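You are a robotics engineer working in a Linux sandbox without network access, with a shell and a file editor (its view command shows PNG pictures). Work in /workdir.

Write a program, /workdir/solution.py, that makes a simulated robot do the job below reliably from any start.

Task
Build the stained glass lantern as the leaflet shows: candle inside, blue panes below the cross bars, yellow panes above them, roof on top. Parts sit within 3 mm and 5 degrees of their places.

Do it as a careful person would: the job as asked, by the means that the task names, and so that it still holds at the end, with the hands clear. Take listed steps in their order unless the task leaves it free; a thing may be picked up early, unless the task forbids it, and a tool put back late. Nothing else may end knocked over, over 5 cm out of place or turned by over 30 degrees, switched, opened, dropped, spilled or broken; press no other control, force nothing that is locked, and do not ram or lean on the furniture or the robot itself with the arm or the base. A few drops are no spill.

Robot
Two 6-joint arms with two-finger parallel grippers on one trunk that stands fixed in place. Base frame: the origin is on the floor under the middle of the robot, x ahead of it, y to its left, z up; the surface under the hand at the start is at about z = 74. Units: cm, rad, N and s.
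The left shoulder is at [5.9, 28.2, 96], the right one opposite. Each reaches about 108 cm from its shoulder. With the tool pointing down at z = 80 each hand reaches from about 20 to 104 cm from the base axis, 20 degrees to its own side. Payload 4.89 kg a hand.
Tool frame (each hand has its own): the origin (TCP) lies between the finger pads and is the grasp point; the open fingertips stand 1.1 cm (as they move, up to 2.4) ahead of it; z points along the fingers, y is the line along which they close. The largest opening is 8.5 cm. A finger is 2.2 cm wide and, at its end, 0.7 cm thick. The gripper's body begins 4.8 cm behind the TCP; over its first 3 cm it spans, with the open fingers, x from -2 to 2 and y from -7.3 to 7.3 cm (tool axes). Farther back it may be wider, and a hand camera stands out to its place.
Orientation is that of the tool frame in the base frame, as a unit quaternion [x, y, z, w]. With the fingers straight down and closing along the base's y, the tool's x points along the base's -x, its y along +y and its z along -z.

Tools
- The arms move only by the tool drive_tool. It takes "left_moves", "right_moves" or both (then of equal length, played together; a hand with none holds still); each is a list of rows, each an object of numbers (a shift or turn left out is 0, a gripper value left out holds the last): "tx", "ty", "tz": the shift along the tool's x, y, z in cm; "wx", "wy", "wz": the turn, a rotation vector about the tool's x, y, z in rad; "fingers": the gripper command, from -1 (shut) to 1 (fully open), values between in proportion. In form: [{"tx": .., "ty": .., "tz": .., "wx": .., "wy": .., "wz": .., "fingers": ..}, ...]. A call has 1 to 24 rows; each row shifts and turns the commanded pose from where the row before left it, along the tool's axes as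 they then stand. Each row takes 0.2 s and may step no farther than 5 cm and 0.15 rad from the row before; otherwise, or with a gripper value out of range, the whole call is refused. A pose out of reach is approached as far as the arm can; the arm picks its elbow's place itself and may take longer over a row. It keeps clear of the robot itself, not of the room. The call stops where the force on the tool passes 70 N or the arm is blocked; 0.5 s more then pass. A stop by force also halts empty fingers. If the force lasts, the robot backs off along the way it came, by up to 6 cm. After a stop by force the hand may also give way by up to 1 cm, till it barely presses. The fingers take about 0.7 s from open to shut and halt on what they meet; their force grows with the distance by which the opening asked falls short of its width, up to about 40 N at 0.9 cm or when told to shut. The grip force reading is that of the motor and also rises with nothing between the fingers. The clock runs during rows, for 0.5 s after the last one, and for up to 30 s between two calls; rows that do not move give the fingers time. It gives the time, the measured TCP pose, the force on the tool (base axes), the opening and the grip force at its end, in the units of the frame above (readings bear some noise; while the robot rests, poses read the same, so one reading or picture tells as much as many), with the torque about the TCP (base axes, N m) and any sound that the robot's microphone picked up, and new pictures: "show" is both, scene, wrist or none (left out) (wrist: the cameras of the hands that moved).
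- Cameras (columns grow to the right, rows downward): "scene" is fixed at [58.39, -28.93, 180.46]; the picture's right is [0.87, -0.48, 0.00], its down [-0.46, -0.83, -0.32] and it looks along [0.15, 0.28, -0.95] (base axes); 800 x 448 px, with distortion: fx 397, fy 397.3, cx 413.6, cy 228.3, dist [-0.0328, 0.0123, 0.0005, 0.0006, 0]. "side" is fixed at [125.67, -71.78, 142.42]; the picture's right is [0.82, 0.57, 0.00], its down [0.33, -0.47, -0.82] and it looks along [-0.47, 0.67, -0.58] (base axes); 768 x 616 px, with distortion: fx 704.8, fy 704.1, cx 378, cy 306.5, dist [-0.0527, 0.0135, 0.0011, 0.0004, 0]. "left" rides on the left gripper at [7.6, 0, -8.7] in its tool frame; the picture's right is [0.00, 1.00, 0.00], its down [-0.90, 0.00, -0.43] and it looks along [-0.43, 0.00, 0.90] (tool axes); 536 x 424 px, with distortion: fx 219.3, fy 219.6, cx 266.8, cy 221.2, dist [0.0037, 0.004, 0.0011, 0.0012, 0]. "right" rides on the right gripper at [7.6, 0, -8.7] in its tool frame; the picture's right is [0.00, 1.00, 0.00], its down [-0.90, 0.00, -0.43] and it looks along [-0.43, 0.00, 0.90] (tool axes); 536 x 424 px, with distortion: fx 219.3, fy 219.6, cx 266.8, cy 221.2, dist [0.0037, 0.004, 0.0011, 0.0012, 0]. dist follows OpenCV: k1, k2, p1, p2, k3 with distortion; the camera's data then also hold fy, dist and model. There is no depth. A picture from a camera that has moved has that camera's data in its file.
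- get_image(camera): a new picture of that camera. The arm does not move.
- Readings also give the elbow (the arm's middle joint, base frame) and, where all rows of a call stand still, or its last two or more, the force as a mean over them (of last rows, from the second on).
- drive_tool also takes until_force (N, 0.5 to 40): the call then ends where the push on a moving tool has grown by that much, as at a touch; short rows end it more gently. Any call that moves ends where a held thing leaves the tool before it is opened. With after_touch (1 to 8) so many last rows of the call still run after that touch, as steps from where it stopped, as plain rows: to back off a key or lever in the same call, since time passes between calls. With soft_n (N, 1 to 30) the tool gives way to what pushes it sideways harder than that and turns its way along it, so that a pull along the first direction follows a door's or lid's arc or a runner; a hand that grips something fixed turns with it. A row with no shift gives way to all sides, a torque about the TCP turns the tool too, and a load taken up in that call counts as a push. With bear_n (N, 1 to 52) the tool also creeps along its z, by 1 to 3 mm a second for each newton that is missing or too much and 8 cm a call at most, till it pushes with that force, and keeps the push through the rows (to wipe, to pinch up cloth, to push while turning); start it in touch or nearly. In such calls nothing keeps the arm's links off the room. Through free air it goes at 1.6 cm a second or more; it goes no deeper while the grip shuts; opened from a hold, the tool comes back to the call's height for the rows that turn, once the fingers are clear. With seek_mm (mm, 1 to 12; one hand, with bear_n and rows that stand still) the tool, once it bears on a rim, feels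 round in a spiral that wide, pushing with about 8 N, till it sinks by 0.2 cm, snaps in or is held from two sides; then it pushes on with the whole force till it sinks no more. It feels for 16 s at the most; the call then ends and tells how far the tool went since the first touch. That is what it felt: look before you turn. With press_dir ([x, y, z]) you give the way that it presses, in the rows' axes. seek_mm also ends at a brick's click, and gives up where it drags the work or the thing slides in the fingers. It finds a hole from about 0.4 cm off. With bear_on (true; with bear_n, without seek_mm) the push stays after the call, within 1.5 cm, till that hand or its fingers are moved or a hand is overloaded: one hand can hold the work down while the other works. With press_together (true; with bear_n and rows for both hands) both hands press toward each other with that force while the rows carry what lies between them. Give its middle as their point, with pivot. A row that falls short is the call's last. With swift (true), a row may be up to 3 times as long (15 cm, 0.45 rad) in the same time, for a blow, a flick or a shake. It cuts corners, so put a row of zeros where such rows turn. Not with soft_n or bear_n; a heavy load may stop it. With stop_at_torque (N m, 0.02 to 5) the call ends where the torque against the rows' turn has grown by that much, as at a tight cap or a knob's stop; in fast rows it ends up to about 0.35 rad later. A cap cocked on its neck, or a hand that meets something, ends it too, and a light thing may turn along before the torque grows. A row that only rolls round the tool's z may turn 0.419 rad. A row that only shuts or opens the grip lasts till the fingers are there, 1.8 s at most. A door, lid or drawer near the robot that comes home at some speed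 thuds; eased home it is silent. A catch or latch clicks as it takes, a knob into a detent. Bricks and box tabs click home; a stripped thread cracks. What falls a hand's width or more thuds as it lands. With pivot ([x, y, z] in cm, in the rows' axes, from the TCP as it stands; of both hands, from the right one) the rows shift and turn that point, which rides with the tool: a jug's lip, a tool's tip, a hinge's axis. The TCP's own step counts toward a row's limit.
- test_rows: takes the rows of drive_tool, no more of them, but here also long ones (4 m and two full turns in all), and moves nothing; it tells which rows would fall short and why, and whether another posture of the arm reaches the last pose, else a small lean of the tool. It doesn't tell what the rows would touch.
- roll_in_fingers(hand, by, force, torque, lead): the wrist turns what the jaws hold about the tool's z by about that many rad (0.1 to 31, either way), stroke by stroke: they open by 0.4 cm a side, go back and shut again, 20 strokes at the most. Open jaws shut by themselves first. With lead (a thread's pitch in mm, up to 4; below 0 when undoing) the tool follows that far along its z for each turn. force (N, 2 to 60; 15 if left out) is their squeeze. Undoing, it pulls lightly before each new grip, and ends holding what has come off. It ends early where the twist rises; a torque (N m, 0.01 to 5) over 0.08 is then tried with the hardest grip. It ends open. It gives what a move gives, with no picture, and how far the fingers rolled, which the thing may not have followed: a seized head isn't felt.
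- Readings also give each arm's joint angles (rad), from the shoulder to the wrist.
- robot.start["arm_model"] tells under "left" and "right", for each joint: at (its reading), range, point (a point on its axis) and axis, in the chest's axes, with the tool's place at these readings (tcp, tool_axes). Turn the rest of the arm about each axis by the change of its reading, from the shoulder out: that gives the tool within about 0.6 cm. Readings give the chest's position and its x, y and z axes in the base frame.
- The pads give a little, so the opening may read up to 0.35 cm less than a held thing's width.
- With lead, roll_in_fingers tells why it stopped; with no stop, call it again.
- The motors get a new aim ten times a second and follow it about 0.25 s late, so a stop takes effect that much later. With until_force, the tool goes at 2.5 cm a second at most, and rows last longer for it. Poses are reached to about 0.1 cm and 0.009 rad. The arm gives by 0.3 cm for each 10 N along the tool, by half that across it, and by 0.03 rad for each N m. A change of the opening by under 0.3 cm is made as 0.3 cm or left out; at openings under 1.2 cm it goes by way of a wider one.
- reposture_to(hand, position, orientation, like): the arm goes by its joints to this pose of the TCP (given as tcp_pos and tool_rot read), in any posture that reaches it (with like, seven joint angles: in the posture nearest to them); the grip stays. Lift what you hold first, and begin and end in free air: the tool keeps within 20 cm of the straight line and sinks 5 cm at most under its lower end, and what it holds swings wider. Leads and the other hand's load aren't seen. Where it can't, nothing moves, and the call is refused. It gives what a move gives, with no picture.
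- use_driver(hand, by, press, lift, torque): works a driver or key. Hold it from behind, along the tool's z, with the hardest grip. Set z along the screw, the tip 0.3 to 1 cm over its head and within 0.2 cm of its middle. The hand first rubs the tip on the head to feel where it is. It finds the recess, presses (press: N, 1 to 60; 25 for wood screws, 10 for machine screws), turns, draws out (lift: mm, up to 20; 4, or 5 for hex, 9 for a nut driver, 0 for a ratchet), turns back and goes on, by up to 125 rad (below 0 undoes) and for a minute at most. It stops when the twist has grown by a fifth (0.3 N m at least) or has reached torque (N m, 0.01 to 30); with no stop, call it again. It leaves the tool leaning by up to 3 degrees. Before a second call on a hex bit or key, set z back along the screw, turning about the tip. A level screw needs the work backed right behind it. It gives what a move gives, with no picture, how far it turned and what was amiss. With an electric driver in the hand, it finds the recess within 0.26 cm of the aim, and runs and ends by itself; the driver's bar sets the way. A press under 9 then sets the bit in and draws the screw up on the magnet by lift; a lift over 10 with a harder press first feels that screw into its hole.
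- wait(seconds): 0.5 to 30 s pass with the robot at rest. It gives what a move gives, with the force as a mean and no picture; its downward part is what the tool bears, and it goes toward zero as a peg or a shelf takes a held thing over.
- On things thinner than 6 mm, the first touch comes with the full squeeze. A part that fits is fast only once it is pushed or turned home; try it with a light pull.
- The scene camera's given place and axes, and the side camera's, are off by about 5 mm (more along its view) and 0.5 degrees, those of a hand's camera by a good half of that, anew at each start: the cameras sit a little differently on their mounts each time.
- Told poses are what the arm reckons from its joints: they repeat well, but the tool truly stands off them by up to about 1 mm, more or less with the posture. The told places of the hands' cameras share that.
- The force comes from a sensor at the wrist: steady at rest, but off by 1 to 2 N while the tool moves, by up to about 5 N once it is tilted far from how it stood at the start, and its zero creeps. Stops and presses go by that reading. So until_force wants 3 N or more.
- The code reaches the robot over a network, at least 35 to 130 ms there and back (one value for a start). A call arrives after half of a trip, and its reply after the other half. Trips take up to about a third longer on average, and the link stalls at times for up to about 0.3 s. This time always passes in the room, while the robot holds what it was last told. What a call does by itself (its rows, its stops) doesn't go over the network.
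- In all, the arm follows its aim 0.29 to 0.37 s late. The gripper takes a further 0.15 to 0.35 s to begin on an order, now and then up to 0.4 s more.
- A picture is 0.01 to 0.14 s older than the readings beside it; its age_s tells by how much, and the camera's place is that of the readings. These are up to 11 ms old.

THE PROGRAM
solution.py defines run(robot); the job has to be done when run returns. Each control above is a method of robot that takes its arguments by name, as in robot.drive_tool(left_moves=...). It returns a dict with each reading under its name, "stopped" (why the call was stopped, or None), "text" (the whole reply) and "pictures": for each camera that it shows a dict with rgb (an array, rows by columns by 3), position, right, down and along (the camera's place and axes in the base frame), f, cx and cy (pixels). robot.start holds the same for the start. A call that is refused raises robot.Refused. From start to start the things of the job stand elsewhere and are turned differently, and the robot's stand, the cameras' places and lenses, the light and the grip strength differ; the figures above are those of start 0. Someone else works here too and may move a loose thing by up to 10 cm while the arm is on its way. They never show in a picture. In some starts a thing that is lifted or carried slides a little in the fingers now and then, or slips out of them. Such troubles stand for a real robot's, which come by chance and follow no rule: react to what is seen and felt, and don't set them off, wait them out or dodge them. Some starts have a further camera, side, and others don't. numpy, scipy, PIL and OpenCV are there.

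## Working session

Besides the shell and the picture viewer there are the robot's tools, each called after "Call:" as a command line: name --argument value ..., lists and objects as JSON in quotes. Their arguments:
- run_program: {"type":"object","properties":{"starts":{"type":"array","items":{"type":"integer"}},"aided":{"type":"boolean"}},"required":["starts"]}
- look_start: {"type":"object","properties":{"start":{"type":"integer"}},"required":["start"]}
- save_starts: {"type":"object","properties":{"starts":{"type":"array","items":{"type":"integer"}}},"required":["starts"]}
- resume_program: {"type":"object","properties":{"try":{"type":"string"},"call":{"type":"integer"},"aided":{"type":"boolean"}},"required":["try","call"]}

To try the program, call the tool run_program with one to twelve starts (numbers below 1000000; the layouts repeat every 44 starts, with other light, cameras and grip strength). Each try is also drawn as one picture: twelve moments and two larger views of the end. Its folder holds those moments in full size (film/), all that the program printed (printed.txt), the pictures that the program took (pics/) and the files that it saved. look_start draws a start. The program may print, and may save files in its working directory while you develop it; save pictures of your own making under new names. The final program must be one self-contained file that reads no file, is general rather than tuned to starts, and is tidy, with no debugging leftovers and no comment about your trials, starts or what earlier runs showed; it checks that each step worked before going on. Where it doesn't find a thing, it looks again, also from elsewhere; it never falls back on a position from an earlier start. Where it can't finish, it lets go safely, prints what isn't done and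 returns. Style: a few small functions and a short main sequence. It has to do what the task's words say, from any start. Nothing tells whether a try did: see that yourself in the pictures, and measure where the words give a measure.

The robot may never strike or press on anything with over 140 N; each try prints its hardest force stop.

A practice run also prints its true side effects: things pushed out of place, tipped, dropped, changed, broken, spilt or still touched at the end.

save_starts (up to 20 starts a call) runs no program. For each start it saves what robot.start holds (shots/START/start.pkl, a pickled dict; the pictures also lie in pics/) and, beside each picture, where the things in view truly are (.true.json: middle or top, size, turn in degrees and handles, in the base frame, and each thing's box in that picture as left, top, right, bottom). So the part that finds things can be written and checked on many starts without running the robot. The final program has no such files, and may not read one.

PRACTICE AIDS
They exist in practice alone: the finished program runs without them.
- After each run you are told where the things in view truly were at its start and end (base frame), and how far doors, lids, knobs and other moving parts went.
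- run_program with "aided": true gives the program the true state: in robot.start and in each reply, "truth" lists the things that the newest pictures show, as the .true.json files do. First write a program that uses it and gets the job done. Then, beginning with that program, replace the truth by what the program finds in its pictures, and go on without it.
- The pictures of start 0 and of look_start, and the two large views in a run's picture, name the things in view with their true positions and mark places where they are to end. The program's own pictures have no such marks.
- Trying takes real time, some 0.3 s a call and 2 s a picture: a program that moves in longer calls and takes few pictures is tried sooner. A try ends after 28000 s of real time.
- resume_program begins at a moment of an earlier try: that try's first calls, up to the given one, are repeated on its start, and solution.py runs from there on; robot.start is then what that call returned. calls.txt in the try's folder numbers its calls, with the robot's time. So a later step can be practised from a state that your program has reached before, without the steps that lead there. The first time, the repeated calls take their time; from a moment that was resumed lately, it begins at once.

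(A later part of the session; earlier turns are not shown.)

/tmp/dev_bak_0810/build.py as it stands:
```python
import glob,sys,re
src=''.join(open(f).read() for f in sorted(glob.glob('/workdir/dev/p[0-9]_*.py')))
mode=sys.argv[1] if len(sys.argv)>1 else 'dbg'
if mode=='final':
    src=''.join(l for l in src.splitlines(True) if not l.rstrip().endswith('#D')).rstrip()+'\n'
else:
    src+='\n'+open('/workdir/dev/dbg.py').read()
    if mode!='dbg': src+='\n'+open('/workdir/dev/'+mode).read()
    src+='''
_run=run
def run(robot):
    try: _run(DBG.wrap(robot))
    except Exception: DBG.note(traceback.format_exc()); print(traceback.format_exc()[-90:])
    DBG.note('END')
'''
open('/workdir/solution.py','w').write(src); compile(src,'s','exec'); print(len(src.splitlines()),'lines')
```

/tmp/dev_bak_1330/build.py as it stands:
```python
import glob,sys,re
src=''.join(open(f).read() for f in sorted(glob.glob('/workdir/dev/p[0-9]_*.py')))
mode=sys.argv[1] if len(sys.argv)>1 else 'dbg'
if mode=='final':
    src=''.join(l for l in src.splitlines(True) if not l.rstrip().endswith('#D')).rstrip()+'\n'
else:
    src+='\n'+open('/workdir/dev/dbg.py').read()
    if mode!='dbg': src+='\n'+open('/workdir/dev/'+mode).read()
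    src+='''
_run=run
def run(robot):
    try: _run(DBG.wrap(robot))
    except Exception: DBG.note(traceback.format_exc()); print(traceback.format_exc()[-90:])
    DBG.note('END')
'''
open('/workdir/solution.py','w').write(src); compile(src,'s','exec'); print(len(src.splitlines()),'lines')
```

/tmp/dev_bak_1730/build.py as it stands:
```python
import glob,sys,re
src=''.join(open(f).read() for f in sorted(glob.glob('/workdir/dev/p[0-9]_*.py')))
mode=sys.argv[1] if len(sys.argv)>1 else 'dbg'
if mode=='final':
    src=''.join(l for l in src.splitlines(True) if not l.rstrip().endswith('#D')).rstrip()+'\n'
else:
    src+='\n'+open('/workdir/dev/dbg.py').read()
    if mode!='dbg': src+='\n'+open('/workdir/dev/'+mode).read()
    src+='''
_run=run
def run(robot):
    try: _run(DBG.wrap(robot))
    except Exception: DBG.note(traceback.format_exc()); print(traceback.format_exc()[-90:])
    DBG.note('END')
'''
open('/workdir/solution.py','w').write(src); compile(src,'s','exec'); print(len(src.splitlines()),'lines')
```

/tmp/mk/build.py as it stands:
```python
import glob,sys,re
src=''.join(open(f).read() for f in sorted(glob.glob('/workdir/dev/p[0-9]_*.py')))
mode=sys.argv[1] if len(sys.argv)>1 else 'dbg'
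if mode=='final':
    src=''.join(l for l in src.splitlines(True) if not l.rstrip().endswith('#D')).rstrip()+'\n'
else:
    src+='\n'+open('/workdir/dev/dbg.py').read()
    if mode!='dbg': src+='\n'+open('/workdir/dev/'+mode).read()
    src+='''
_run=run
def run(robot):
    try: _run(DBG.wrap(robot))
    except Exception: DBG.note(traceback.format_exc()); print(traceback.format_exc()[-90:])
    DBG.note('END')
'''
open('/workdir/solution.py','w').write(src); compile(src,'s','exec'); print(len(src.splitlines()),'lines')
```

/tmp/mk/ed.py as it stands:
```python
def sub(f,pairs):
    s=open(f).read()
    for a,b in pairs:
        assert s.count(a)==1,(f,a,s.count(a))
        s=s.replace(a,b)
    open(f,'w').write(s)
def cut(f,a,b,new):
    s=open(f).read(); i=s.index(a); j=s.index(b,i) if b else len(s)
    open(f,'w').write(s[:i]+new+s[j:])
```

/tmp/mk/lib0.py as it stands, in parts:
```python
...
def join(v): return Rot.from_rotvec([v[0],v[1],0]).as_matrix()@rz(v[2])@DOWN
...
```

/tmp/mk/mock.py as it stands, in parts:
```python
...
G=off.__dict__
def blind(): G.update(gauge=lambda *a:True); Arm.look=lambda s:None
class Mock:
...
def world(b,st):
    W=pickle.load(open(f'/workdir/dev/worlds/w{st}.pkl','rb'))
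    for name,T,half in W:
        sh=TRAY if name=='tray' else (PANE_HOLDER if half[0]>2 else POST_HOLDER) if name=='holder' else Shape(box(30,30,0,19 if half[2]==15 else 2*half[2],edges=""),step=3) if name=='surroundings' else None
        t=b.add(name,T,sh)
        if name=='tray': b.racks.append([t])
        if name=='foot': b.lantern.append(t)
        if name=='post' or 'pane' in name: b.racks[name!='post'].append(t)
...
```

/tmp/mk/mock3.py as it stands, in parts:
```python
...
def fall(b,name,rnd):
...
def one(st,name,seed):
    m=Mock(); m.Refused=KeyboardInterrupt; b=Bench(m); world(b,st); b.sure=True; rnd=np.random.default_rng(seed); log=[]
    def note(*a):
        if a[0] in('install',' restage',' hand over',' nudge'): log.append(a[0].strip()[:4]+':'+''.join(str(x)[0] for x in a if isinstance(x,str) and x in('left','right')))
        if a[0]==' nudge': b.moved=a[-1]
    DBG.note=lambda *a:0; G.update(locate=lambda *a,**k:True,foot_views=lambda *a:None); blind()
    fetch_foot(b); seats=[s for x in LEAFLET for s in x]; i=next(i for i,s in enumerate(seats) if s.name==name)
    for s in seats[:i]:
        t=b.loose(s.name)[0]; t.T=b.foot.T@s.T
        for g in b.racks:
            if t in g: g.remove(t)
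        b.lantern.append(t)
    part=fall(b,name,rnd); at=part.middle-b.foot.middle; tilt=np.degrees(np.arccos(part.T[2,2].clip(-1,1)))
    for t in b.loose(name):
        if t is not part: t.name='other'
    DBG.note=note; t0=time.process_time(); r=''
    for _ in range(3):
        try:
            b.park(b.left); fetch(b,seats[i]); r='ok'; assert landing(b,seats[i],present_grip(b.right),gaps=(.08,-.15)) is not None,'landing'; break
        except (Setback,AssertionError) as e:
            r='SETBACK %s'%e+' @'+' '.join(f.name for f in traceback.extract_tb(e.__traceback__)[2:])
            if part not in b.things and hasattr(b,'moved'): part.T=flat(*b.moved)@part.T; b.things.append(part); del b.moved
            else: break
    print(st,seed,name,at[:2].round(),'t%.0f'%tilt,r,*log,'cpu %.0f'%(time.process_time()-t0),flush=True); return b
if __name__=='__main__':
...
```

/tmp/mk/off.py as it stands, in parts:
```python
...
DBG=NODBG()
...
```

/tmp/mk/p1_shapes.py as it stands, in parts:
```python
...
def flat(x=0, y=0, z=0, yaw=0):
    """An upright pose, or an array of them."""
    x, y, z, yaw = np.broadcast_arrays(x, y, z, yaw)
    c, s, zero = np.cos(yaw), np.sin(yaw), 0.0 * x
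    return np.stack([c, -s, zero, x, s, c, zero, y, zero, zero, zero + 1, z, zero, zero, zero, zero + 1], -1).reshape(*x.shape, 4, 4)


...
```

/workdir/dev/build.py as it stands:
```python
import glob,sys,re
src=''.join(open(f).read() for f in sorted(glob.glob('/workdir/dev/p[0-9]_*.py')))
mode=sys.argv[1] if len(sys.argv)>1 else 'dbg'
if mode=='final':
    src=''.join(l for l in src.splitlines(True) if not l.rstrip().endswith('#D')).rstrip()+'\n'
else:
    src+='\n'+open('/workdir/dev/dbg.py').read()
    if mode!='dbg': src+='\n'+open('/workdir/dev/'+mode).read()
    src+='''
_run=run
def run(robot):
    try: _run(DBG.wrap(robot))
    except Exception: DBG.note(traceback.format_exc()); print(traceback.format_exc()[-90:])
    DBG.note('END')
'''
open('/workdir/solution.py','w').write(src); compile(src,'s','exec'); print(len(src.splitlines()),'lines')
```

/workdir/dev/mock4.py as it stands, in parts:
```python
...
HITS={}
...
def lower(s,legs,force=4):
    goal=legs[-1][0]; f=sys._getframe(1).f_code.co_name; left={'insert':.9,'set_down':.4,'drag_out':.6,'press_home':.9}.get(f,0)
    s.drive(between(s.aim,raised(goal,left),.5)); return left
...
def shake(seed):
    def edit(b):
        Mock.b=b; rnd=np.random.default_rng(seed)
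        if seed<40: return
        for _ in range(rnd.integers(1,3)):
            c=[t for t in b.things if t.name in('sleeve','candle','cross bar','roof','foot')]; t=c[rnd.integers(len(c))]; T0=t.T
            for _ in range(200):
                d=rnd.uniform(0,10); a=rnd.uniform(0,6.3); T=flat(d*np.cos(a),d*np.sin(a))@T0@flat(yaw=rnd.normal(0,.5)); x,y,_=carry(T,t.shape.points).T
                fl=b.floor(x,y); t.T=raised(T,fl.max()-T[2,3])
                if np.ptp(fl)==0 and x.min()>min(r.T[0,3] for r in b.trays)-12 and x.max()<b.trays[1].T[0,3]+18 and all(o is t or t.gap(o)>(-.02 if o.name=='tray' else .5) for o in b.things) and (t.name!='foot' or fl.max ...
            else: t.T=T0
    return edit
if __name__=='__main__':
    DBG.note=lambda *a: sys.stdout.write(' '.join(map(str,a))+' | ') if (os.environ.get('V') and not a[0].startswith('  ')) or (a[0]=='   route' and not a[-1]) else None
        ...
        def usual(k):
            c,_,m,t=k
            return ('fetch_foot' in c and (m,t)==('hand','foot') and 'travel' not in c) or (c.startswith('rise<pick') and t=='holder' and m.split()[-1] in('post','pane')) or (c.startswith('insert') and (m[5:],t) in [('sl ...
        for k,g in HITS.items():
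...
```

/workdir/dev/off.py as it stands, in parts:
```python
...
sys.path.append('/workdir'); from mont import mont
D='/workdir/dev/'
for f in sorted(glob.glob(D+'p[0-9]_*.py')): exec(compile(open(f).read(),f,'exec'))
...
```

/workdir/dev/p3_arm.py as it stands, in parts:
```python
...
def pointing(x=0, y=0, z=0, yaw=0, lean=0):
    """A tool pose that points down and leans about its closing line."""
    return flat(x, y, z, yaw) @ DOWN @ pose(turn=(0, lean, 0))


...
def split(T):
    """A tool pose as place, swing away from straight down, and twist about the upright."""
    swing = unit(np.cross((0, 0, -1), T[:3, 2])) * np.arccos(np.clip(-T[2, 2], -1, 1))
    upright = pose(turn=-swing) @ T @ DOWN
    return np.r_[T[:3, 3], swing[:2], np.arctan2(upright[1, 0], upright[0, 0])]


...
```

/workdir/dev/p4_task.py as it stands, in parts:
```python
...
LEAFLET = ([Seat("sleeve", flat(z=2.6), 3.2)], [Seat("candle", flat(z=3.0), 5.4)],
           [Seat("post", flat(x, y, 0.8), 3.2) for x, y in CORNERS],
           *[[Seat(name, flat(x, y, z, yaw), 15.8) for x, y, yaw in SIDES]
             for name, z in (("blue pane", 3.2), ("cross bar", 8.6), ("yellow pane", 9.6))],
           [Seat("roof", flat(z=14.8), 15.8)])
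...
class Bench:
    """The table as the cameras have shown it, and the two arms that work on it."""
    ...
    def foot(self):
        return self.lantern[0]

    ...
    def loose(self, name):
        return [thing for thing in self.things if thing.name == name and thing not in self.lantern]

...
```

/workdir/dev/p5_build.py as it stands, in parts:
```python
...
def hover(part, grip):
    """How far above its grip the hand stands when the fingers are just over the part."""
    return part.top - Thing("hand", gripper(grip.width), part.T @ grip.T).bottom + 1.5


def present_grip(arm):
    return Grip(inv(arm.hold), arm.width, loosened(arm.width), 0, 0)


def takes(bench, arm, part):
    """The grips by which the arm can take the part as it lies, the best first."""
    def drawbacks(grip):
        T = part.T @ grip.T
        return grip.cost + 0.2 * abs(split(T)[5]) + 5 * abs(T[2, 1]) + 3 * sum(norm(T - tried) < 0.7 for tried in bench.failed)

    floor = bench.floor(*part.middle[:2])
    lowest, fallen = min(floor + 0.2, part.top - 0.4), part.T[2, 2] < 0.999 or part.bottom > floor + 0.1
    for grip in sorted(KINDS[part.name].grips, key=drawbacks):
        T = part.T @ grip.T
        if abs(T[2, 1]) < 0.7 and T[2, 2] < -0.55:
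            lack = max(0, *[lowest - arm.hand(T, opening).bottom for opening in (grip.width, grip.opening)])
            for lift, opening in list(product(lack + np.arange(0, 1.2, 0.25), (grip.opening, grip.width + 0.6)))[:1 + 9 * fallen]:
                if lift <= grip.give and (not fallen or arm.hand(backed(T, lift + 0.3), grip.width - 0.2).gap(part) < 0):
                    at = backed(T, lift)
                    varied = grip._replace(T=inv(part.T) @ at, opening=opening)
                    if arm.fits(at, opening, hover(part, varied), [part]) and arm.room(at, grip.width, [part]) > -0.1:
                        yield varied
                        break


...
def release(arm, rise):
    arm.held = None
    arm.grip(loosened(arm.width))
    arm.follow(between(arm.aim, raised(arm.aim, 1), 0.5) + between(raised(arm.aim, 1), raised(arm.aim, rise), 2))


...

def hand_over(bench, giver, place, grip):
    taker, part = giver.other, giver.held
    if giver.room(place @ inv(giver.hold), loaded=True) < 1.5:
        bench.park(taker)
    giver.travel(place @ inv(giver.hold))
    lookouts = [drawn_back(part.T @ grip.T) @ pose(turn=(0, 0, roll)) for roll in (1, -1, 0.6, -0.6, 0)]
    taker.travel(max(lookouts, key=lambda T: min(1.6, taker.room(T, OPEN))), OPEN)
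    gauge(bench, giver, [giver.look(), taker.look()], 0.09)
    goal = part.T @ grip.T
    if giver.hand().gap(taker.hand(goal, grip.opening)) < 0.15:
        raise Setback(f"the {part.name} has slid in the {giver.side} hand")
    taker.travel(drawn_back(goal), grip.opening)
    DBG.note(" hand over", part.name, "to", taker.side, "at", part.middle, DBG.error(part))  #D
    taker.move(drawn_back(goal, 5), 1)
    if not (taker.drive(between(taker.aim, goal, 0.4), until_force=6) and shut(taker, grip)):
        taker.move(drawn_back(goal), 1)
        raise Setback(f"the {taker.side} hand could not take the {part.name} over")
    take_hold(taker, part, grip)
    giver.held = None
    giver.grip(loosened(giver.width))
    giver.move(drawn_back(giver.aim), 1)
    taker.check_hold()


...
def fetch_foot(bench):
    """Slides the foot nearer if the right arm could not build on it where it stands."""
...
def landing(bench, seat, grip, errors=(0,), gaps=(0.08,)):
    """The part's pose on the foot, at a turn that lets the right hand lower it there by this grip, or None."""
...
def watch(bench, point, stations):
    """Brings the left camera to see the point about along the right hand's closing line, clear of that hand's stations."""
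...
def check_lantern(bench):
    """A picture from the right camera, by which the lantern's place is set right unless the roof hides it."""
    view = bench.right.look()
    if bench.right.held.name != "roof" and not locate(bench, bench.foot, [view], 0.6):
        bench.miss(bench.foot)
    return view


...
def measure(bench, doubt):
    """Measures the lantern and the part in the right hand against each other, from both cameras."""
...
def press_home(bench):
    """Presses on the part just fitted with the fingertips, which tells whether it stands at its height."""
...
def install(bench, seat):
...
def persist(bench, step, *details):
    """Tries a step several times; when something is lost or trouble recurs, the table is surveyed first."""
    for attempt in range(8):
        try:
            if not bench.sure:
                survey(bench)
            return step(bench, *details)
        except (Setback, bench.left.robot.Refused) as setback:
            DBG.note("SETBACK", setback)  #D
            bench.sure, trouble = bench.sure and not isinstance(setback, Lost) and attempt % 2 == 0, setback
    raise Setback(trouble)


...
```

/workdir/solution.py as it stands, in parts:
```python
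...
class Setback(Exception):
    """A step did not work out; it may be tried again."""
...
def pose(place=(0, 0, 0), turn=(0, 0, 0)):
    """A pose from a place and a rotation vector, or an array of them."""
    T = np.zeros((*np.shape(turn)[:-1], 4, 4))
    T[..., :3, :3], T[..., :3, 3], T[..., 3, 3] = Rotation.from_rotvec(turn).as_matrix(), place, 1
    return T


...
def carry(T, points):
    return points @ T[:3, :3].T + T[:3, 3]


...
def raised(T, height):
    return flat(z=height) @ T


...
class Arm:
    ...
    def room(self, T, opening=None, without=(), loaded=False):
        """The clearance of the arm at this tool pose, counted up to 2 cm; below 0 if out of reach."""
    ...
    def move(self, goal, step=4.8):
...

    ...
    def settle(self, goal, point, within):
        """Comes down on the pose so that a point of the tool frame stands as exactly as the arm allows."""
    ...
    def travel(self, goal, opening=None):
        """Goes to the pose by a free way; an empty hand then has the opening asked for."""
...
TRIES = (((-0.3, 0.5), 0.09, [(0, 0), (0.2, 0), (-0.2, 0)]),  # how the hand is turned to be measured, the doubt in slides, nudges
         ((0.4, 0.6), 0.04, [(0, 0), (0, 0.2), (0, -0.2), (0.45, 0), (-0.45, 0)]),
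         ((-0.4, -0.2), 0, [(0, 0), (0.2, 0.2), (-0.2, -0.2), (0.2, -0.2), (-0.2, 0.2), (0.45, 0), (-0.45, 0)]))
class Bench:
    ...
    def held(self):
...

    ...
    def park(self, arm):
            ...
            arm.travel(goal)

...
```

```bash
cd /workdir/dev; cat > mock5.py <<'E'
"""random falls + collision monitor + insertion: name seeds"""
from mock4 import *
from mock3 import fall
def usual(k):
    c,_,m,t=k
    return (c.startswith('rise<pick') and t=='holder' and m.split()[-1] in('post','pane')) or (c.startswith('insert') and (m[5:],t) in [('sleeve','foot'),('candle','sleeve'),('candle','foot'),('post','foot'),('blue pane','post'),('cross bar','post'),('yellow pane','post'),('roof','post'),('roof','yellow pane')]) or (t==m[5:] or 'hand_over' in c and m=='hand' and t!='hand' and t==NAME) or (c.startswith(('shut','grasp','release')) and t==NAME)
def one(st,name,seed):
    global NAME; NAME=name
    m=Mock(); Mock.b=None; HITS.clear(); m.Refused=KeyboardInterrupt; b=Bench(m); world(b,st); b.sure=True; rnd=np.random.default_rng(seed); log=[]
    def note(*a):
        if a[0] in('install',' restage',' hand over',' nudge'): log.append(a[0].strip()[:4]+':'+''.join(str(x)[0] for x in a if isinstance(x,str) and x in('left','right')))
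        if a[0]==' nudge': b.moved=a[-1]
        if a[0]=='   route' and not a[-1]: log.append('reroute')
    DBG.note=lambda *a:0; G.update(locate=lambda *a,**k:True,foot_views=lambda *a:None,measure=lambda *a:None,press_home=lambda b:0); blind()
    fetch_foot(b); seats=[s for x in LEAFLET for s in x]; i=rnd.choice([i for i,s in enumerate(seats) if s.name==name])
    for s in seats[:i]:
        t=b.loose(s.name)[0]; t.T=b.foot.T@s.T
        for g in b.racks:
            if t in g: g.remove(t)
        b.lantern.append(t)
    b.right.T=b.right.aim=m.T['right']=pointing(60,-40,102)
    part=fall(b,name,rnd); at=part.middle-b.foot.middle; tilt=np.degrees(np.arccos(part.T[2,2].clip(-1,1)))
    for t in b.loose(name):
        if t is not part: t.name='other'
    DBG.note=note; t0=time.process_time(); r=''; Mock.b=b
    for _ in range(4):
        try: install(b,seats[i]); r+='ok'; break
        except Setback as e:
            r+='SETBACK %s'%e+' @'+' '.join(f.name for f in traceback.extract_tb(e.__traceback__)[2:])+'; '
            if part not in b.things and hasattr(b,'moved'): part.T=flat(*b.moved)@part.T; b.things.append(part); del b.moved
    print(st,seed,name,at[:2].round(),'t%.0f'%tilt,r[-150:],*log,'cpu %.0f'%(time.process_time()-t0),flush=True)
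    for k,g in HITS.items():
        if not usual(k): print('    ',*k,'%.2f'%g,flush=True)
if __name__=='__main__':
    for seed in eval(sys.argv[2]):
        for name in sys.argv[1].split(','): one(seed%40,name.replace('_',' '),seed)
E
rm -rf /tmp/mk; mkdir /tmp/mk; cp *.py /tmp/mk/; sed -i "s#D='/workdir/dev/'#D='/tmp/mk/'#" /tmp/mk/off.py; cd /tmp/mk
export OMP_NUM_THREADS=1 OPENBLAS_NUM_THREADS=1
nohup python mock4.py "[92,74,86,73,89,71]+list(range(120,160))" > /tmp/m1.txt 2>&1 &
nohup python mock5.py post,blue_pane,cross_bar,yellow_pane,candle,sleeve,roof "range(100,140)" > /tmp/m2.txt 2>&1 &
sleep 570; cat /tmp/m1.txt /tmp/m2.txt | cut -c1-220
```

```text
92:    route right 0 0 |    route right 1 0 | 12 ok 20 sim 927 calls 489 cpu 106 7 2 
74: 34 SETBACK no hand can bring a cross bar @install fetch bring_near 13 sim 578 calls 295 cpu 63 5 0 
86: 6 ok 20 sim 844 calls 431 cpu 60 5 2 
     shut<grasp<pick r hand tray -0.08
73: 33 ok 20 sim 876 calls 453 cpu 59 6 2 
89: 9 ok 20 sim 852 calls 443 cpu 63 5 2 
     shut<grasp<pick r hand tray -0.11
71: 31 ok 20 sim 964 calls 502 cpu 73 10 1 
120: 0 ok 20 sim 862 calls 446 cpu 69 6 1 
20 100 post [-3. -7.] t90 SETBACK no hand can bring a post @fetch bring_near; ok nudg:r inst:r hand:l hand:r cpu 12
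20 100 blue pane [10. 14.] t90 ok inst:l hand:r cpu 4
     shut<grasp<pick l hand table -0.10
20 100 cross bar [-3.  8.] t90 ok inst:l hand:r hand:l hand:r cpu 15
20 100 yellow pane [ 1. 16.] t90 ok inst:l hand:r cpu 3
     shut<grasp<pick l hand tray -0.10
20 100 candle [-9. -7.] t90 ok inst:l hand:r cpu 7
20 100 sleeve [-11.  -5.] t90 ok rest:r inst: cpu 3
20 100 roof [ -3. -16.] t0 ok inst: cpu 3
21 101 post [-5. -8.] t90 SETBACK no hand can bring a post @fetch bring_near; ok nudg:r inst:r hand:l hand:r cpu 7
21 101 blue pane [16. 25.] t90 ok inst:l hand:r hand:l hand:r cpu 7
     shut<grasp<pick l hand table -0.10
21 101 cross bar [ 6. 15.] t0 ok inst: cpu 5
21 101 yellow pane [-6. 16.] t90 ok inst:l hand:r cpu 4
     shut<grasp<pick l hand tray -0.10
21 101 candle [-9.  1.] t90 ok inst:l hand:r cpu 6
21 101 sleeve [-10.   2.] t90 ok inst:l hand:r cpu 5
21 101 roof [  4. -17.] t123 can bring a roof @fetch bring_near; SETBACK no roof is to be seen @fetch; SETBACK no roof is to be seen @fetch; SETBACK no roof is to be seen @fetch;  cpu 2
22 102 post [ -6. -21.] t90 ok inst:r hand:l hand:r cpu 5
22 102 blue pane [12.  2.] t90 ok inst:r hand:l hand:r cpu 14
     shut<grasp<pick r hand table -0.10
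22 102 cross bar [ 5. 14.] t90 ok inst:l hand:r cpu 8
22 102 yellow pane [ 0. 15.] t90 ok inst:r hand:l hand:r cpu 5
     shut<grasp<pick r hand tray -0.10
22 102 candle [ 15. -18.] t90 ok rest:r rest:r inst: cpu 17
22 102 sleeve [-13.   4.] t90 ok rest:r inst: cpu 2
22 102 roof [11. -9.] t123 can bring a roof @fetch bring_near; SETBACK no roof is to be seen @fetch; SETBACK no roof is to be seen @fetch; SETBACK no roof is to be seen @fetch;  cpu 3
23 103 post [-9. -7.] t90 ok inst:l hand:r cpu 2
23 103 blue pane [12. -2.] t90 e @fetch bring_near; SETBACK no blue pane is to be seen @fetch; SETBACK no blue pane is to be seen @fetch; SETBACK no blue pane is to be seen @fetch;  cpu 8
23 103 cross bar [-0. 13.] t90 ok inst:r hand:l hand:r cpu 16
23 103 yellow pane [ 2. 18.] t90 SETBACK no hand can bring a yellow pane @fetch bring_near; ok nudg:r inst:l hand:r cpu 6
     shut<grasp<pick l hand tray -0.10
23 103 candle [ -4. -16.] t90 ok inst:l hand:r cpu 5
23 103 sleeve [-9. -6.] t90 ok rest:r inst: cpu 5
23 103 roof [  2. -12.] t123 can bring a roof @fetch bring_near; SETBACK no roof is to be seen @fetch; SETBACK no roof is to be seen @fetch; SETBACK no roof is to be seen @fetch;  cpu 2
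24 104 post [ -6. -21.] t90 ok inst:l hand:r cpu 2
24 104 blue pane [14. 23.] t90 ok inst:l hand:r cpu 3
     shut<grasp<pick l hand table -0.10
24 104 cross bar [-6.  7.] t0 ok rest:r inst: cpu 5
24 104 yellow pane [-7. 17.] t90 ok inst:r hand:l hand:r cpu 4
     shut<grasp<pick r hand tray -0.10
24 104 candle [ -9. -15.] t90 ok rest:r inst: cpu 3
24 104 sleeve [ -9. -14.] t90 ok inst:l hand:r cpu 5
24 104 roof [ -1. -11.] t123 can bring a roof @fetch bring_near; SETBACK no roof is to be seen @fetch; SETBACK no roof is to be seen @fetch; SETBACK no roof is to be seen @fetch;  cpu 2
25 105 post [ -6. -30.] t90 ok inst:r hand:l hand:r cpu 13
25 105 blue pane [ 7. 13.] t90 ok inst:l hand:r cpu 3
     shut<grasp<pick l hand table -0.10
25 105 cross bar [ 9. -0.] t90 r @fetch bring_near; SETBACK no cross bar is to be seen @fetch; SETBACK no cross bar is to be seen @fetch; SETBACK no cross bar is to be seen @fetch;  cpu 30
25 105 yellow pane [-12.  16.] t90 ok inst:l hand:r cpu 3
     shut<grasp<pick l hand tray -0.10
25 105 candle [-13. -20.] t90 SETBACK no hand can bring a candle @fetch bring_near; ok nudg:r rest:r rest:r inst: cpu 19
25 105 sleeve [-8. -7.] t90 ok rest:r inst: cpu 2
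25 105 roof [ -4. -19.] t123 can bring a roof @fetch bring_near; SETBACK no roof is to be seen @fetch; SETBACK no roof is to be seen @fetch; SETBACK no roof is to be seen @fetch;  cpu 1
26 106 post [  1. -24.] t90 ok inst:r hand:l hand:r cpu 5
26 106 blue pane [16. 21.] t90 SETBACK no hand can bring a blue pane @fetch bring_near; ok nudg:l inst:l hand:r cpu 3
     shut<grasp<pick l hand table -0.10
26 106 cross bar [-9. -2.] t0 ok rest:r inst: cpu 7
26 106 yellow pane [ 1. 14.] t90 ok inst:r hand:l hand:r cpu 5
     shut<grasp<pick r hand tray -0.10
26 106 candle [ -7. -16.] t90 ok inst:l hand:r cpu 6
26 106 sleeve [ -9. -13.] t90 ok rest:r inst: cpu 3
26 106 roof [  1. -17.] t0 ok inst: cpu 3
27 107 post [ -2. -39.] t90 ok inst:r hand:l hand:r cpu 13
27 107 blue pane [11. 20.] t90 ok inst:l hand:r cpu 3
     shut<grasp<pick l hand table -0.10
27 107 cross bar [-0.  8.] t90 ok inst:l hand:r cpu 8
     shut<grasp<pick l hand foot -0.08
27 107 yellow pane [-3. 16.] t90 ok inst:l hand:r cpu 3
     shut<grasp<pick l hand tray -0.10
27 107 candle [  5. -24.] t90 SETBACK no hand can bring a candle @fetch bring_near; ok nudg:r rest:r inst: cpu 10
27 107 sleeve [-12.  -4.] t90 ok rest:r inst: cpu 2
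27 107 roof [ -1. -15.] t0 ok inst: cpu 2
28 108 post [ -5. -21.] t90 ok inst:l hand:r cpu 2
28 108 blue pane [10.  6.] t90 e @fetch bring_near; SETBACK no blue pane is to be seen @fetch; SETBACK no blue pane is to be seen @fetch; SETBACK no blue pane is to be seen @fetch;  cpu 11
28 108 cross bar [-10.   2.] t0 ok inst: cpu 2
28 108 yellow pane [-3. 13.] t90 ok inst:r hand:l hand:r cpu 6
     shut<grasp<pick r hand tray -0.10
28 108 candle [ -9. -22.] t90 ok rest:r inst: cpu 3
28 108 sleeve [ -6. -15.] t180 ok inst:l hand:r cpu 6
28 108 roof [ 14. -10.] t123 can bring a roof @fetch bring_near; SETBACK no roof is to be seen @fetch; SETBACK no roof is to be seen @fetch; SETBACK no roof is to be seen @fetch;  cpu 2
29 109 post [  1. -24.] t90 ok inst:r hand:l hand:r cpu 9
```

```bash
cd /workdir/dev; sed -i 's/arm.room(at, grip.width, \[part\]) > -0.1:/arm.room(at, grip.width, [part]) > -0.2:/' p5_build.py; grep -n "arm.room(at" p5_build.py; sleep 560; cat /tmp/m1.txt | tail -n +9| cut -c1-220; echo; grep -v "hand t[a-z]* -0.10" /tmp/m2.txt | tail -n +63 | grep -v " t[0-9]* ok\| roof " | cut -c1-200
```

```text
30:                    if arm.fits(at, opening, hover(part, varied), [part]) and arm.room(at, grip.width, [part]) > -0.2:
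120: 0 ok 20 sim 862 calls 446 cpu 69 6 1 
121: 1 ok 20 sim 847 calls 441 cpu 77 6 1 
122: 2 ok 20 sim 839 calls 432 cpu 63 5 1 
123: 3 ok 20 sim 792 calls 409 cpu 59 5 0 
124: 4 ok 20 sim 799 calls 418 cpu 57 3 3 
125: 5 ok 20 sim 875 calls 449 cpu 87 6 1 
126: 6 ok 20 sim 827 calls 422 cpu 62 5 1 
127: 7 ok 20 sim 900 calls 473 cpu 69 9 0 
128: 8 ok 20 sim 863 calls 451 cpu 72 6 2 

29 109 blue pane [14. 23.] t90 SETBACK no hand can bring a blue pane @fetch bring_near; ok nudg:l inst:l hand:r cpu 8
30 110 blue pane [10.  4.] t90 e @fetch bring_near; SETBACK no blue pane is to be seen @fetch; SETBACK no blue pane is to be seen @fetch; SETBACK no blue pane is to be seen @fetch;  cpu 7
     set_down<restage<fetch r hand tray -0.08
     set_down<restage<bring_near r load yellow pane holder -0.46
31 111 candle [  4. -24.] t90 g a candle @fetch bring_near; SETBACK no candle is to be seen @fetch; SETBACK no candle is to be seen @fetch; SETBACK no candle is to be seen @fetch;  cpu 2
33 113 blue pane [11. 19.] t90 SETBACK no hand can bring a blue pane @fetch bring_near; ok nudg:l inst:l hand:r cpu 8
33 113 yellow pane [-9. 14.] t90 SETBACK no hand can bring a yellow pane @fetch bring_near; ok nudg:r inst:l hand:r cpu 5
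33 113 candle [ -6. -20.] t90 SETBACK no hand can bring a candle @fetch bring_near; ok nudg:r rest:r rest:r inst: cpu 20
35 115 blue pane [13.  1.] t90 e @fetch bring_near; SETBACK no blue pane is to be seen @fetch; SETBACK no blue pane is to be seen @fetch; SETBACK no blue pane is to be seen @fetch;  cpu 13
35 115 cross bar [-4.  8.] t90 SETBACK no hand can bring a cross bar @fetch bring_near; ok nudg:l inst:l hand:r hand:l hand:r cpu 16
```

```bash
cd /workdir; grep -l Traceback runs/01[2-8]_*/out.txt; grep -h -A14 Traceback runs/01[2-8]_*/out.txt | grep "Error" | sort | uniq -c; pkill -f mock4.py; pkill -f mock5.py; grep -B1 "load yellow pane holder" /tmp/m2.txt | cut -c1-200; grep -v "hand t[a-z]* -0.10" /tmp/m2.txt | grep "^    " | sort | uniq -c; tail -n 3 /tmp/m1.txt; cd dev; sed -n '/^def landing/,$p' p5_build.py | sed -n '58,125p'
```

```text
     shut<grasp<pick r hand tray -0.10
     set_down<restage<bring_near r load yellow pane holder -0.46
      1      set_down<restage<bring_near r load yellow pane holder -0.46
      1      set_down<restage<fetch r hand tray -0.08
      1      shut<grasp<pick l hand foot -0.08
126: 6 ok 20 sim 827 calls 422 cpu 62 5 1 
127: 7 ok 20 sim 900 calls 473 cpu 69 9 0 
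128: 8 ok 20 sim 863 calls 451 cpu 72 6 2 

def insert(bench, seat):
    """Lowers the part in the right hand into its seat, feeling for the way in, and lets go."""
    arm, part, depth = bench.right, bench.right.held, seat.entry - seat.T[2, 3]
    sag = 1.5 * (part.shape is POST)  # it may hang this much lower than it seems to
    over, target = depth + sag + 0.5, landing(bench, seat, present_grip(arm), gaps=(0.08, -0.15))
    if target is None:
        raise Setback(f"the {part.name} cannot be fitted as it is held")

    def tool(height, nudge=(0, 0), turn=0):
        return bench.foot.T @ target @ flat(z=height, yaw=turn) @ inv(arm.hold) @ pose((*nudge, 0))

    for facing, doubt, nudges in TRIES:
        twist = split(tool(0))[5]
        turns = np.linspace(np.clip(twist, *facing) - twist, 0, 4)
        turns *= all(arm.room(tool(over + 1, turn=turn), without=[bench.left]) > 0.5 for turn in turns)
        stations = [tool(over + 1, turn=turn) for turn in turns] + [tool(height) for height in (0, depth / 2, depth + 6)]
        if arm.room(stations[0]) < arm.room(stations[0], without=[bench.left]):
            bench.park(bench.left)
        arm.travel(stations[0])
        watch(bench, carry(bench.foot.T, np.array([*seat.T[:2, 3] / 2, max(5, seat.entry - 2) + sag])), stations)
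        measure(bench, doubt)
        if abs(turns[0]) > 0.3:
            arm.move(tool(over + 1), 1)
            check_lantern(bench)
        for nudge in nudges:
            arm.settle(tool(over, nudge), arm.hold[:3, 3], 0.06)
            for force in (4, 8, 16):
                height = arm.T[2, 3] - tool(0)[2, 3]
                legs = [(tool(h, nudge), step) for h, step in ((depth - 0.7, 0.15), (0.5, 0.5), (-0.9, 0.15)) if h < min(height, depth)]
                left = arm.lower(legs, force) - 0.9
                DBG.note("  lowered", part.name, "left %.2f of %.2f" % (left, depth), nudge, force, arm.force)  #D
                if left < 0.2 or (force > 4 and left > depth - 0.3):
                    break
            if left < min(1.3, 0.55 * depth) + 0.45 * sag:
                part.T = bench.foot.T @ target
                bench.lantern.append(part)
                return release(arm, hover(part, present_grip(arm)))
            arm.move(tool(over + 0.4, nudge), 0.8)
    raise Setback(f"the {part.name} does not go in")


def press_home(bench):
    """Presses on the part just fitted with the fingertips, which tells whether it stands at its height."""
    arm, part = bench.right, bench.lantern[-1]
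    arm.narrow(max(0, arm.width - 1.4))
    top = touching(arm, arm.aim, part)
    for force in (4, 10, 20):
        left = arm.lower([(raised(top, -0.9), 0.15)], force) - 0.9
        DBG.note("  pressed", part.name, "left %.2f" % left, force, arm.force, DBG.error(part))  #D
        if left < 0.15:
            break
    arm.move(raised(arm.aim, 1.5), 0.8)
    DBG.shot("seated " + part.name, [bench.left.look()], [part], bench)  #D
    DBG.note("  seated", part.name, DBG.error(part))  #D
    arm.move(raised(arm.aim, max(thing.top for thing in bench.lantern) - part.top + 1.5), 2)
    if abs(left) > 0.6:
        bench.lantern.remove(part)
        bench.miss(part)


def fetch(bench, seat):
    """Gets a part for the seat into the right hand, by a grip that can fit it: directly, or by way of the left hand."""
    def wanted(grip):
        return landing(bench, seat, grip, (-0.3, 0.3) if KINDS[seat.name].turn else (0,)) is not None

    parts = sorted(bench.loose(seat.name), key=lambda part: norm(part.middle - bench.right.base))
    parts = [part for part in parts if part in bench.held or part.gap(Thing("site", TOWER, bench.foot.T)) < 0.3] or parts
```

```bash
cd /workdir; ls runs/018_start79 | head -20; sed -n '100,108p' runs/018_start79/calls.txt | cut -c1-400; du -sh runs; df -h /workdir | tail -1; sed -n 1,22p dev/dbg.py
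```

```text
calls.txt
film
film.png
log.pkl
out.txt
pics
printed.txt
solution.py
100 186.6 s drive_tool
101 186.7 s get_image
102 188.6 s drive_tool
103 192.0 s drive_tool
104 193.6 s drive_tool
105 196.1 s drive_tool
106 198.2 s drive_tool
107 199.8 s drive_tool
108 203.9 s drive_tool
3.3G	runs
/dev/vda        252G  5.0G   77G   7% /
import pickle, time, traceback
class Debug:
    def __init__(s):
        s.out=open('out.txt','w',buffering=1); s.log=open('log.pkl','wb'); s.n=0; s.t=0; s.c0=time.process_time(); s.truth=None
        np.set_printoptions(precision=2,suppress=True,linewidth=250)
    def wrap(s,robot):
        class P:
            def __getattr__(_,k):
                f=getattr(robot,k)
                if not callable(f) or k=='Refused': return f
                def g(**a):
                    r=f(**a); s.n+=1; s.t=r.get('t',s.t); s.truth=r.get('truth') or s.truth; return r
                return g
        return P()
    def note(s,*a):
        f=lambda x: np.array2string(x,precision=3 if np.abs(x).max(initial=0)<1 else 2) if isinstance(x,np.ndarray) else ('['+' '.join(map(f,x))+']' if isinstance(x,(list,tuple)) else str(x))
        print('%d %.0fs c%.0f'%(s.n,s.t,time.process_time()-s.c0),*map(f,a),file=s.out)
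    def put(s,x): pickle.dump(x,s.log); s.log.flush()
    def view(s,v,pic):
        v.n=s.n
        s.put(('view',s.n,v.arm.side,{k:x for k,x in pic.items() if k!='rgb'},[(h.T,o) for h,o in zip(v.hands,(v.arm.opening,v.arm.other.opening))],pic and s.truth))
    def drive(s,arm,rep,opt):
```

```bash
cd /workdir; for d in runs/018_* runs/014_*; do echo $d $(stat -c %y $d/solution.py $d/out.txt $d/film.png | cut -c12-19); done; cd dev; python - <<'E'
from ed import *
cut('p5_build.py',"def insert(bench, seat):","def press_home(bench):",
'''def line_up(bench, seat, tool, height, facing, doubt):
    """Holds the part this high over its seat, turned for the left camera to see, and measures it there."""
    arm, twist, depth = bench.right, split(tool(0))[5], seat.entry - seat.T[2, 3]
    turns = np.linspace(np.clip(twist, *facing) - twist, 0, 4)
    turns *= all(arm.room(tool(height, turn=turn), without=[bench.left]) > 0.5 for turn in turns)
    stations = [tool(height, turn=turn) for turn in turns] + [tool(h) for h in (0, depth / 2, depth + 6)]
    if arm.room(stations[0]) < arm.room(stations[0], without=[bench.left]):
        bench.park(bench.left)
    arm.travel(stations[0])
    watch(bench, carry(bench.foot.T, np.array([*seat.T[:2, 3] / 2, max(5, seat.entry - 2) + sag(seat)])), stations)
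    measure(bench, doubt)
    if abs(turns[0]) > 0.3:
        arm.move(tool(height), 1)
        check_lantern(bench)


def sag(seat):
    """How much lower than it seems the part for a seat may hang in the fingers."""
    return 1.5 if seat.name == "post" else 0


def feel_down(arm, goal, depth):
    """Lowers the part into a seat this deep, with growing force; gives how far short of the goal it stops."""
    for force in (4, 8, 16):
        height = min(depth, arm.T[2, 3] - goal[2, 3])
        legs = [(raised(goal, h), step) for h, step in ((depth - 0.7, 0.15), (0.5, 0.5), (-0.9, 0.15)) if h < height]
        short = arm.lower(legs, force) - 0.9
        DBG.note("  lowered", arm.held.name, "left %.2f of %.2f" % (short, depth), sys._getframe(1).f_locals["nudge"], force, arm.force)  #D
        if short < 0.2 or (force > 4 and short > depth - 0.3):
            break
    return short


def insert(bench, seat):
    """Lowers the part in the right hand into its seat, feeling for the way in, and lets go."""
    arm, part, depth = bench.right, bench.right.held, seat.entry - seat.T[2, 3]
    over, target = depth + sag(seat) + 0.5, landing(bench, seat, present_grip(arm), gaps=(0.08, -0.15))
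    if target is None:
        raise Setback(f"the {part.name} cannot be fitted as it is held")

    def tool(height, nudge=(0, 0), turn=0):
        return bench.foot.T @ target @ flat(z=height, yaw=turn) @ inv(arm.hold) @ pose((*nudge, 0))

    for facing, doubt, nudges in TRIES:
        line_up(bench, seat, tool, over + 1, facing, doubt)
        for nudge in nudges:
            arm.settle(tool(over, nudge), arm.hold[:3, 3], 0.06)
            if feel_down(arm, tool(0, nudge), depth) < min(1.3, 0.55 * depth) + 0.45 * sag(seat):
                part.T = bench.foot.T @ target
                bench.lantern.append(part)
                return release(arm, hover(part, present_grip(arm)))
            arm.move(tool(over + 0.4, nudge), 0.8)
    raise Setback(f"the {part.name} does not go in")


''')
sub('p5_build.py',[("""        left = arm.lower([(raised(top, -0.9), 0.15)], force) - 0.9
        DBG.note("  pressed", part.name, "left %.2f" % left,""","""        short = arm.lower([(raised(top, -0.9), 0.15)], force) - 0.9
        DBG.note("  pressed", part.name, "left %.2f" % short,"""),("        if left < 0.15:","        if short < 0.15:"),("    if abs(left) > 0.6:","    if abs(short) > 0.6:"),
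("""            DBG.note("SETBACK", setback)  #D
""","""            DBG.note("SETBACK", setback)  #D
            print(f"Setback: {setback}.")
""")])
sub('dbg.py',[("import pickle, time, traceback","import pickle, sys, time, traceback")])
sub('mock4.py',[("{'insert':.9,","{'feel_down':.9,"),("c.startswith('insert')","c.startswith(('insert','feel_down'))")])
sub('mock5.py',[("c.startswith('insert')","c.startswith(('insert','feel_down'))")])
E
export OMP_NUM_THREADS=1; (python mock4.py "[74,31]" > /tmp/m1.txt 2>&1 & python mock4.py "[1,4]" > /tmp/m2.txt 2>&1; wait); cat /tmp/m1.txt /tmp/m2.txt
```

```text
runs/018_start103 17:33:23 20:10:54 00:00:00
runs/018_start105 17:33:22 19:27:57 00:00:00
runs/018_start114 17:34:01 19:30:06 00:00:00
runs/018_start75 17:34:01 19:31:35 00:00:00
runs/018_start79 17:33:22 19:49:25 00:00:00
runs/018_start81 17:33:58 19:47:15 00:00:00
runs/018_start88 17:33:23 19:43:23 00:00:00
runs/018_start91 17:34:00 19:34:05 00:00:00
runs/014_start46 08:13:20 09:45:04 00:00:00
runs/014_start50 08:13:15 09:42:39 00:00:00
runs/014_start54 08:13:19 09:38:07 00:00:00
runs/014_start57 08:12:22 09:33:19 00:00:00
runs/014_start60 08:13:19 09:35:02 00:00:00
runs/014_start62 08:12:27 09:36:09 00:00:00
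runs/014_start63 08:12:27 09:36:28 00:00:00
runs/014_start65 08:12:27 09:46:27 00:00:00
74: 34 ok 20 sim 832 calls 429 cpu 75 5 1 
     shut<grasp<pick r hand tray -0.12
31: 31 ok 20 sim 981 calls 513 cpu 88 10 2 
1: 1 ok 20 sim 849 calls 442 cpu 81 6 1 
4: 4 ok 20 sim 801 calls 420 cpu 65 3 3 
```

```bash
cd /workdir; for d in runs/013_* runs/012_*; do echo $d $(stat -c %y $d/solution.py $d/out.txt | cut -c12-19) $(tail -1 $d/out.txt); done; cd dev; python build.py dbg
```

```text
runs/013_start1 05:20:58 06:20:19 398 800s c158 END
runs/013_start11 05:20:16 05:22:46 27 36s c18 sweep foot [0.25 0.137 0.05 ] [[ 90.09 -26.68 75.6 ]]
runs/013_start12 05:20:58 07:30:45 667 1566s c239 END
runs/013_start14 05:21:34 05:35:08 27 40s c56 mount left [-0.068 -0.075 -0.259] [-0.002 0. 0.001] [0.563 0.563 0.563 0.563 0.564 0.563 0.563]
runs/013_start20 05:21:40 05:35:12 27 41s c55 mount left [ 0.187 0.009 -0.343] [-0. 0.001 0.001] [0.575 0.575 0.575 0.575 0.575 0.575 0.575]
runs/013_start23 05:21:36 06:03:36 270 559s c128 END
runs/013_start28 05:20:15 05:22:44 27 37s c18 sweep foot [0.236 0.116 0.041] [[ 84.91 -14.43 75.6 ]]
runs/013_start4 05:20:55 05:23:19 27 38s c14 mount left [ 0.291 0.404 -0.402] [-0.003 -0.005 -0.004] [0.562 0.561 0.562 0.561 0.561 0.562 0.562]
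runs/013_start5 05:20:15 05:58:28 219 457s c112 END
runs/013_start7 05:21:38 05:35:09 27 40s c57 mount left [-0.344 0.197 0.162] [-0.002 -0. -0.002] [0.536 0.536 0.536 0.536 0.535 0.533 0.533]
runs/013_start8 05:20:14 06:04:56 289 578s c117 END
runs/013_start9 05:20:57 07:16:45 613 1405s c246 END
runs/012_start0 03:27:42 04:44:27 641 1158s c96 END
runs/012_start15 03:26:37 05:02:35 758 1433s c117 END
runs/012_start17 03:27:37 03:52:27 250 468s c83 END
runs/012_start26 03:26:38 03:50:15 251 484s c123 END
runs/012_start3 03:27:38 05:04:14 771 1379s c99 END
runs/012_start4 03:26:38 04:18:52 427 827s c62 END
runs/012_start7 03:26:37 04:25:41 481 929s c70 END
runs/012_start9 03:27:41 04:09:10 363 686s c51 END
1801 lines
```

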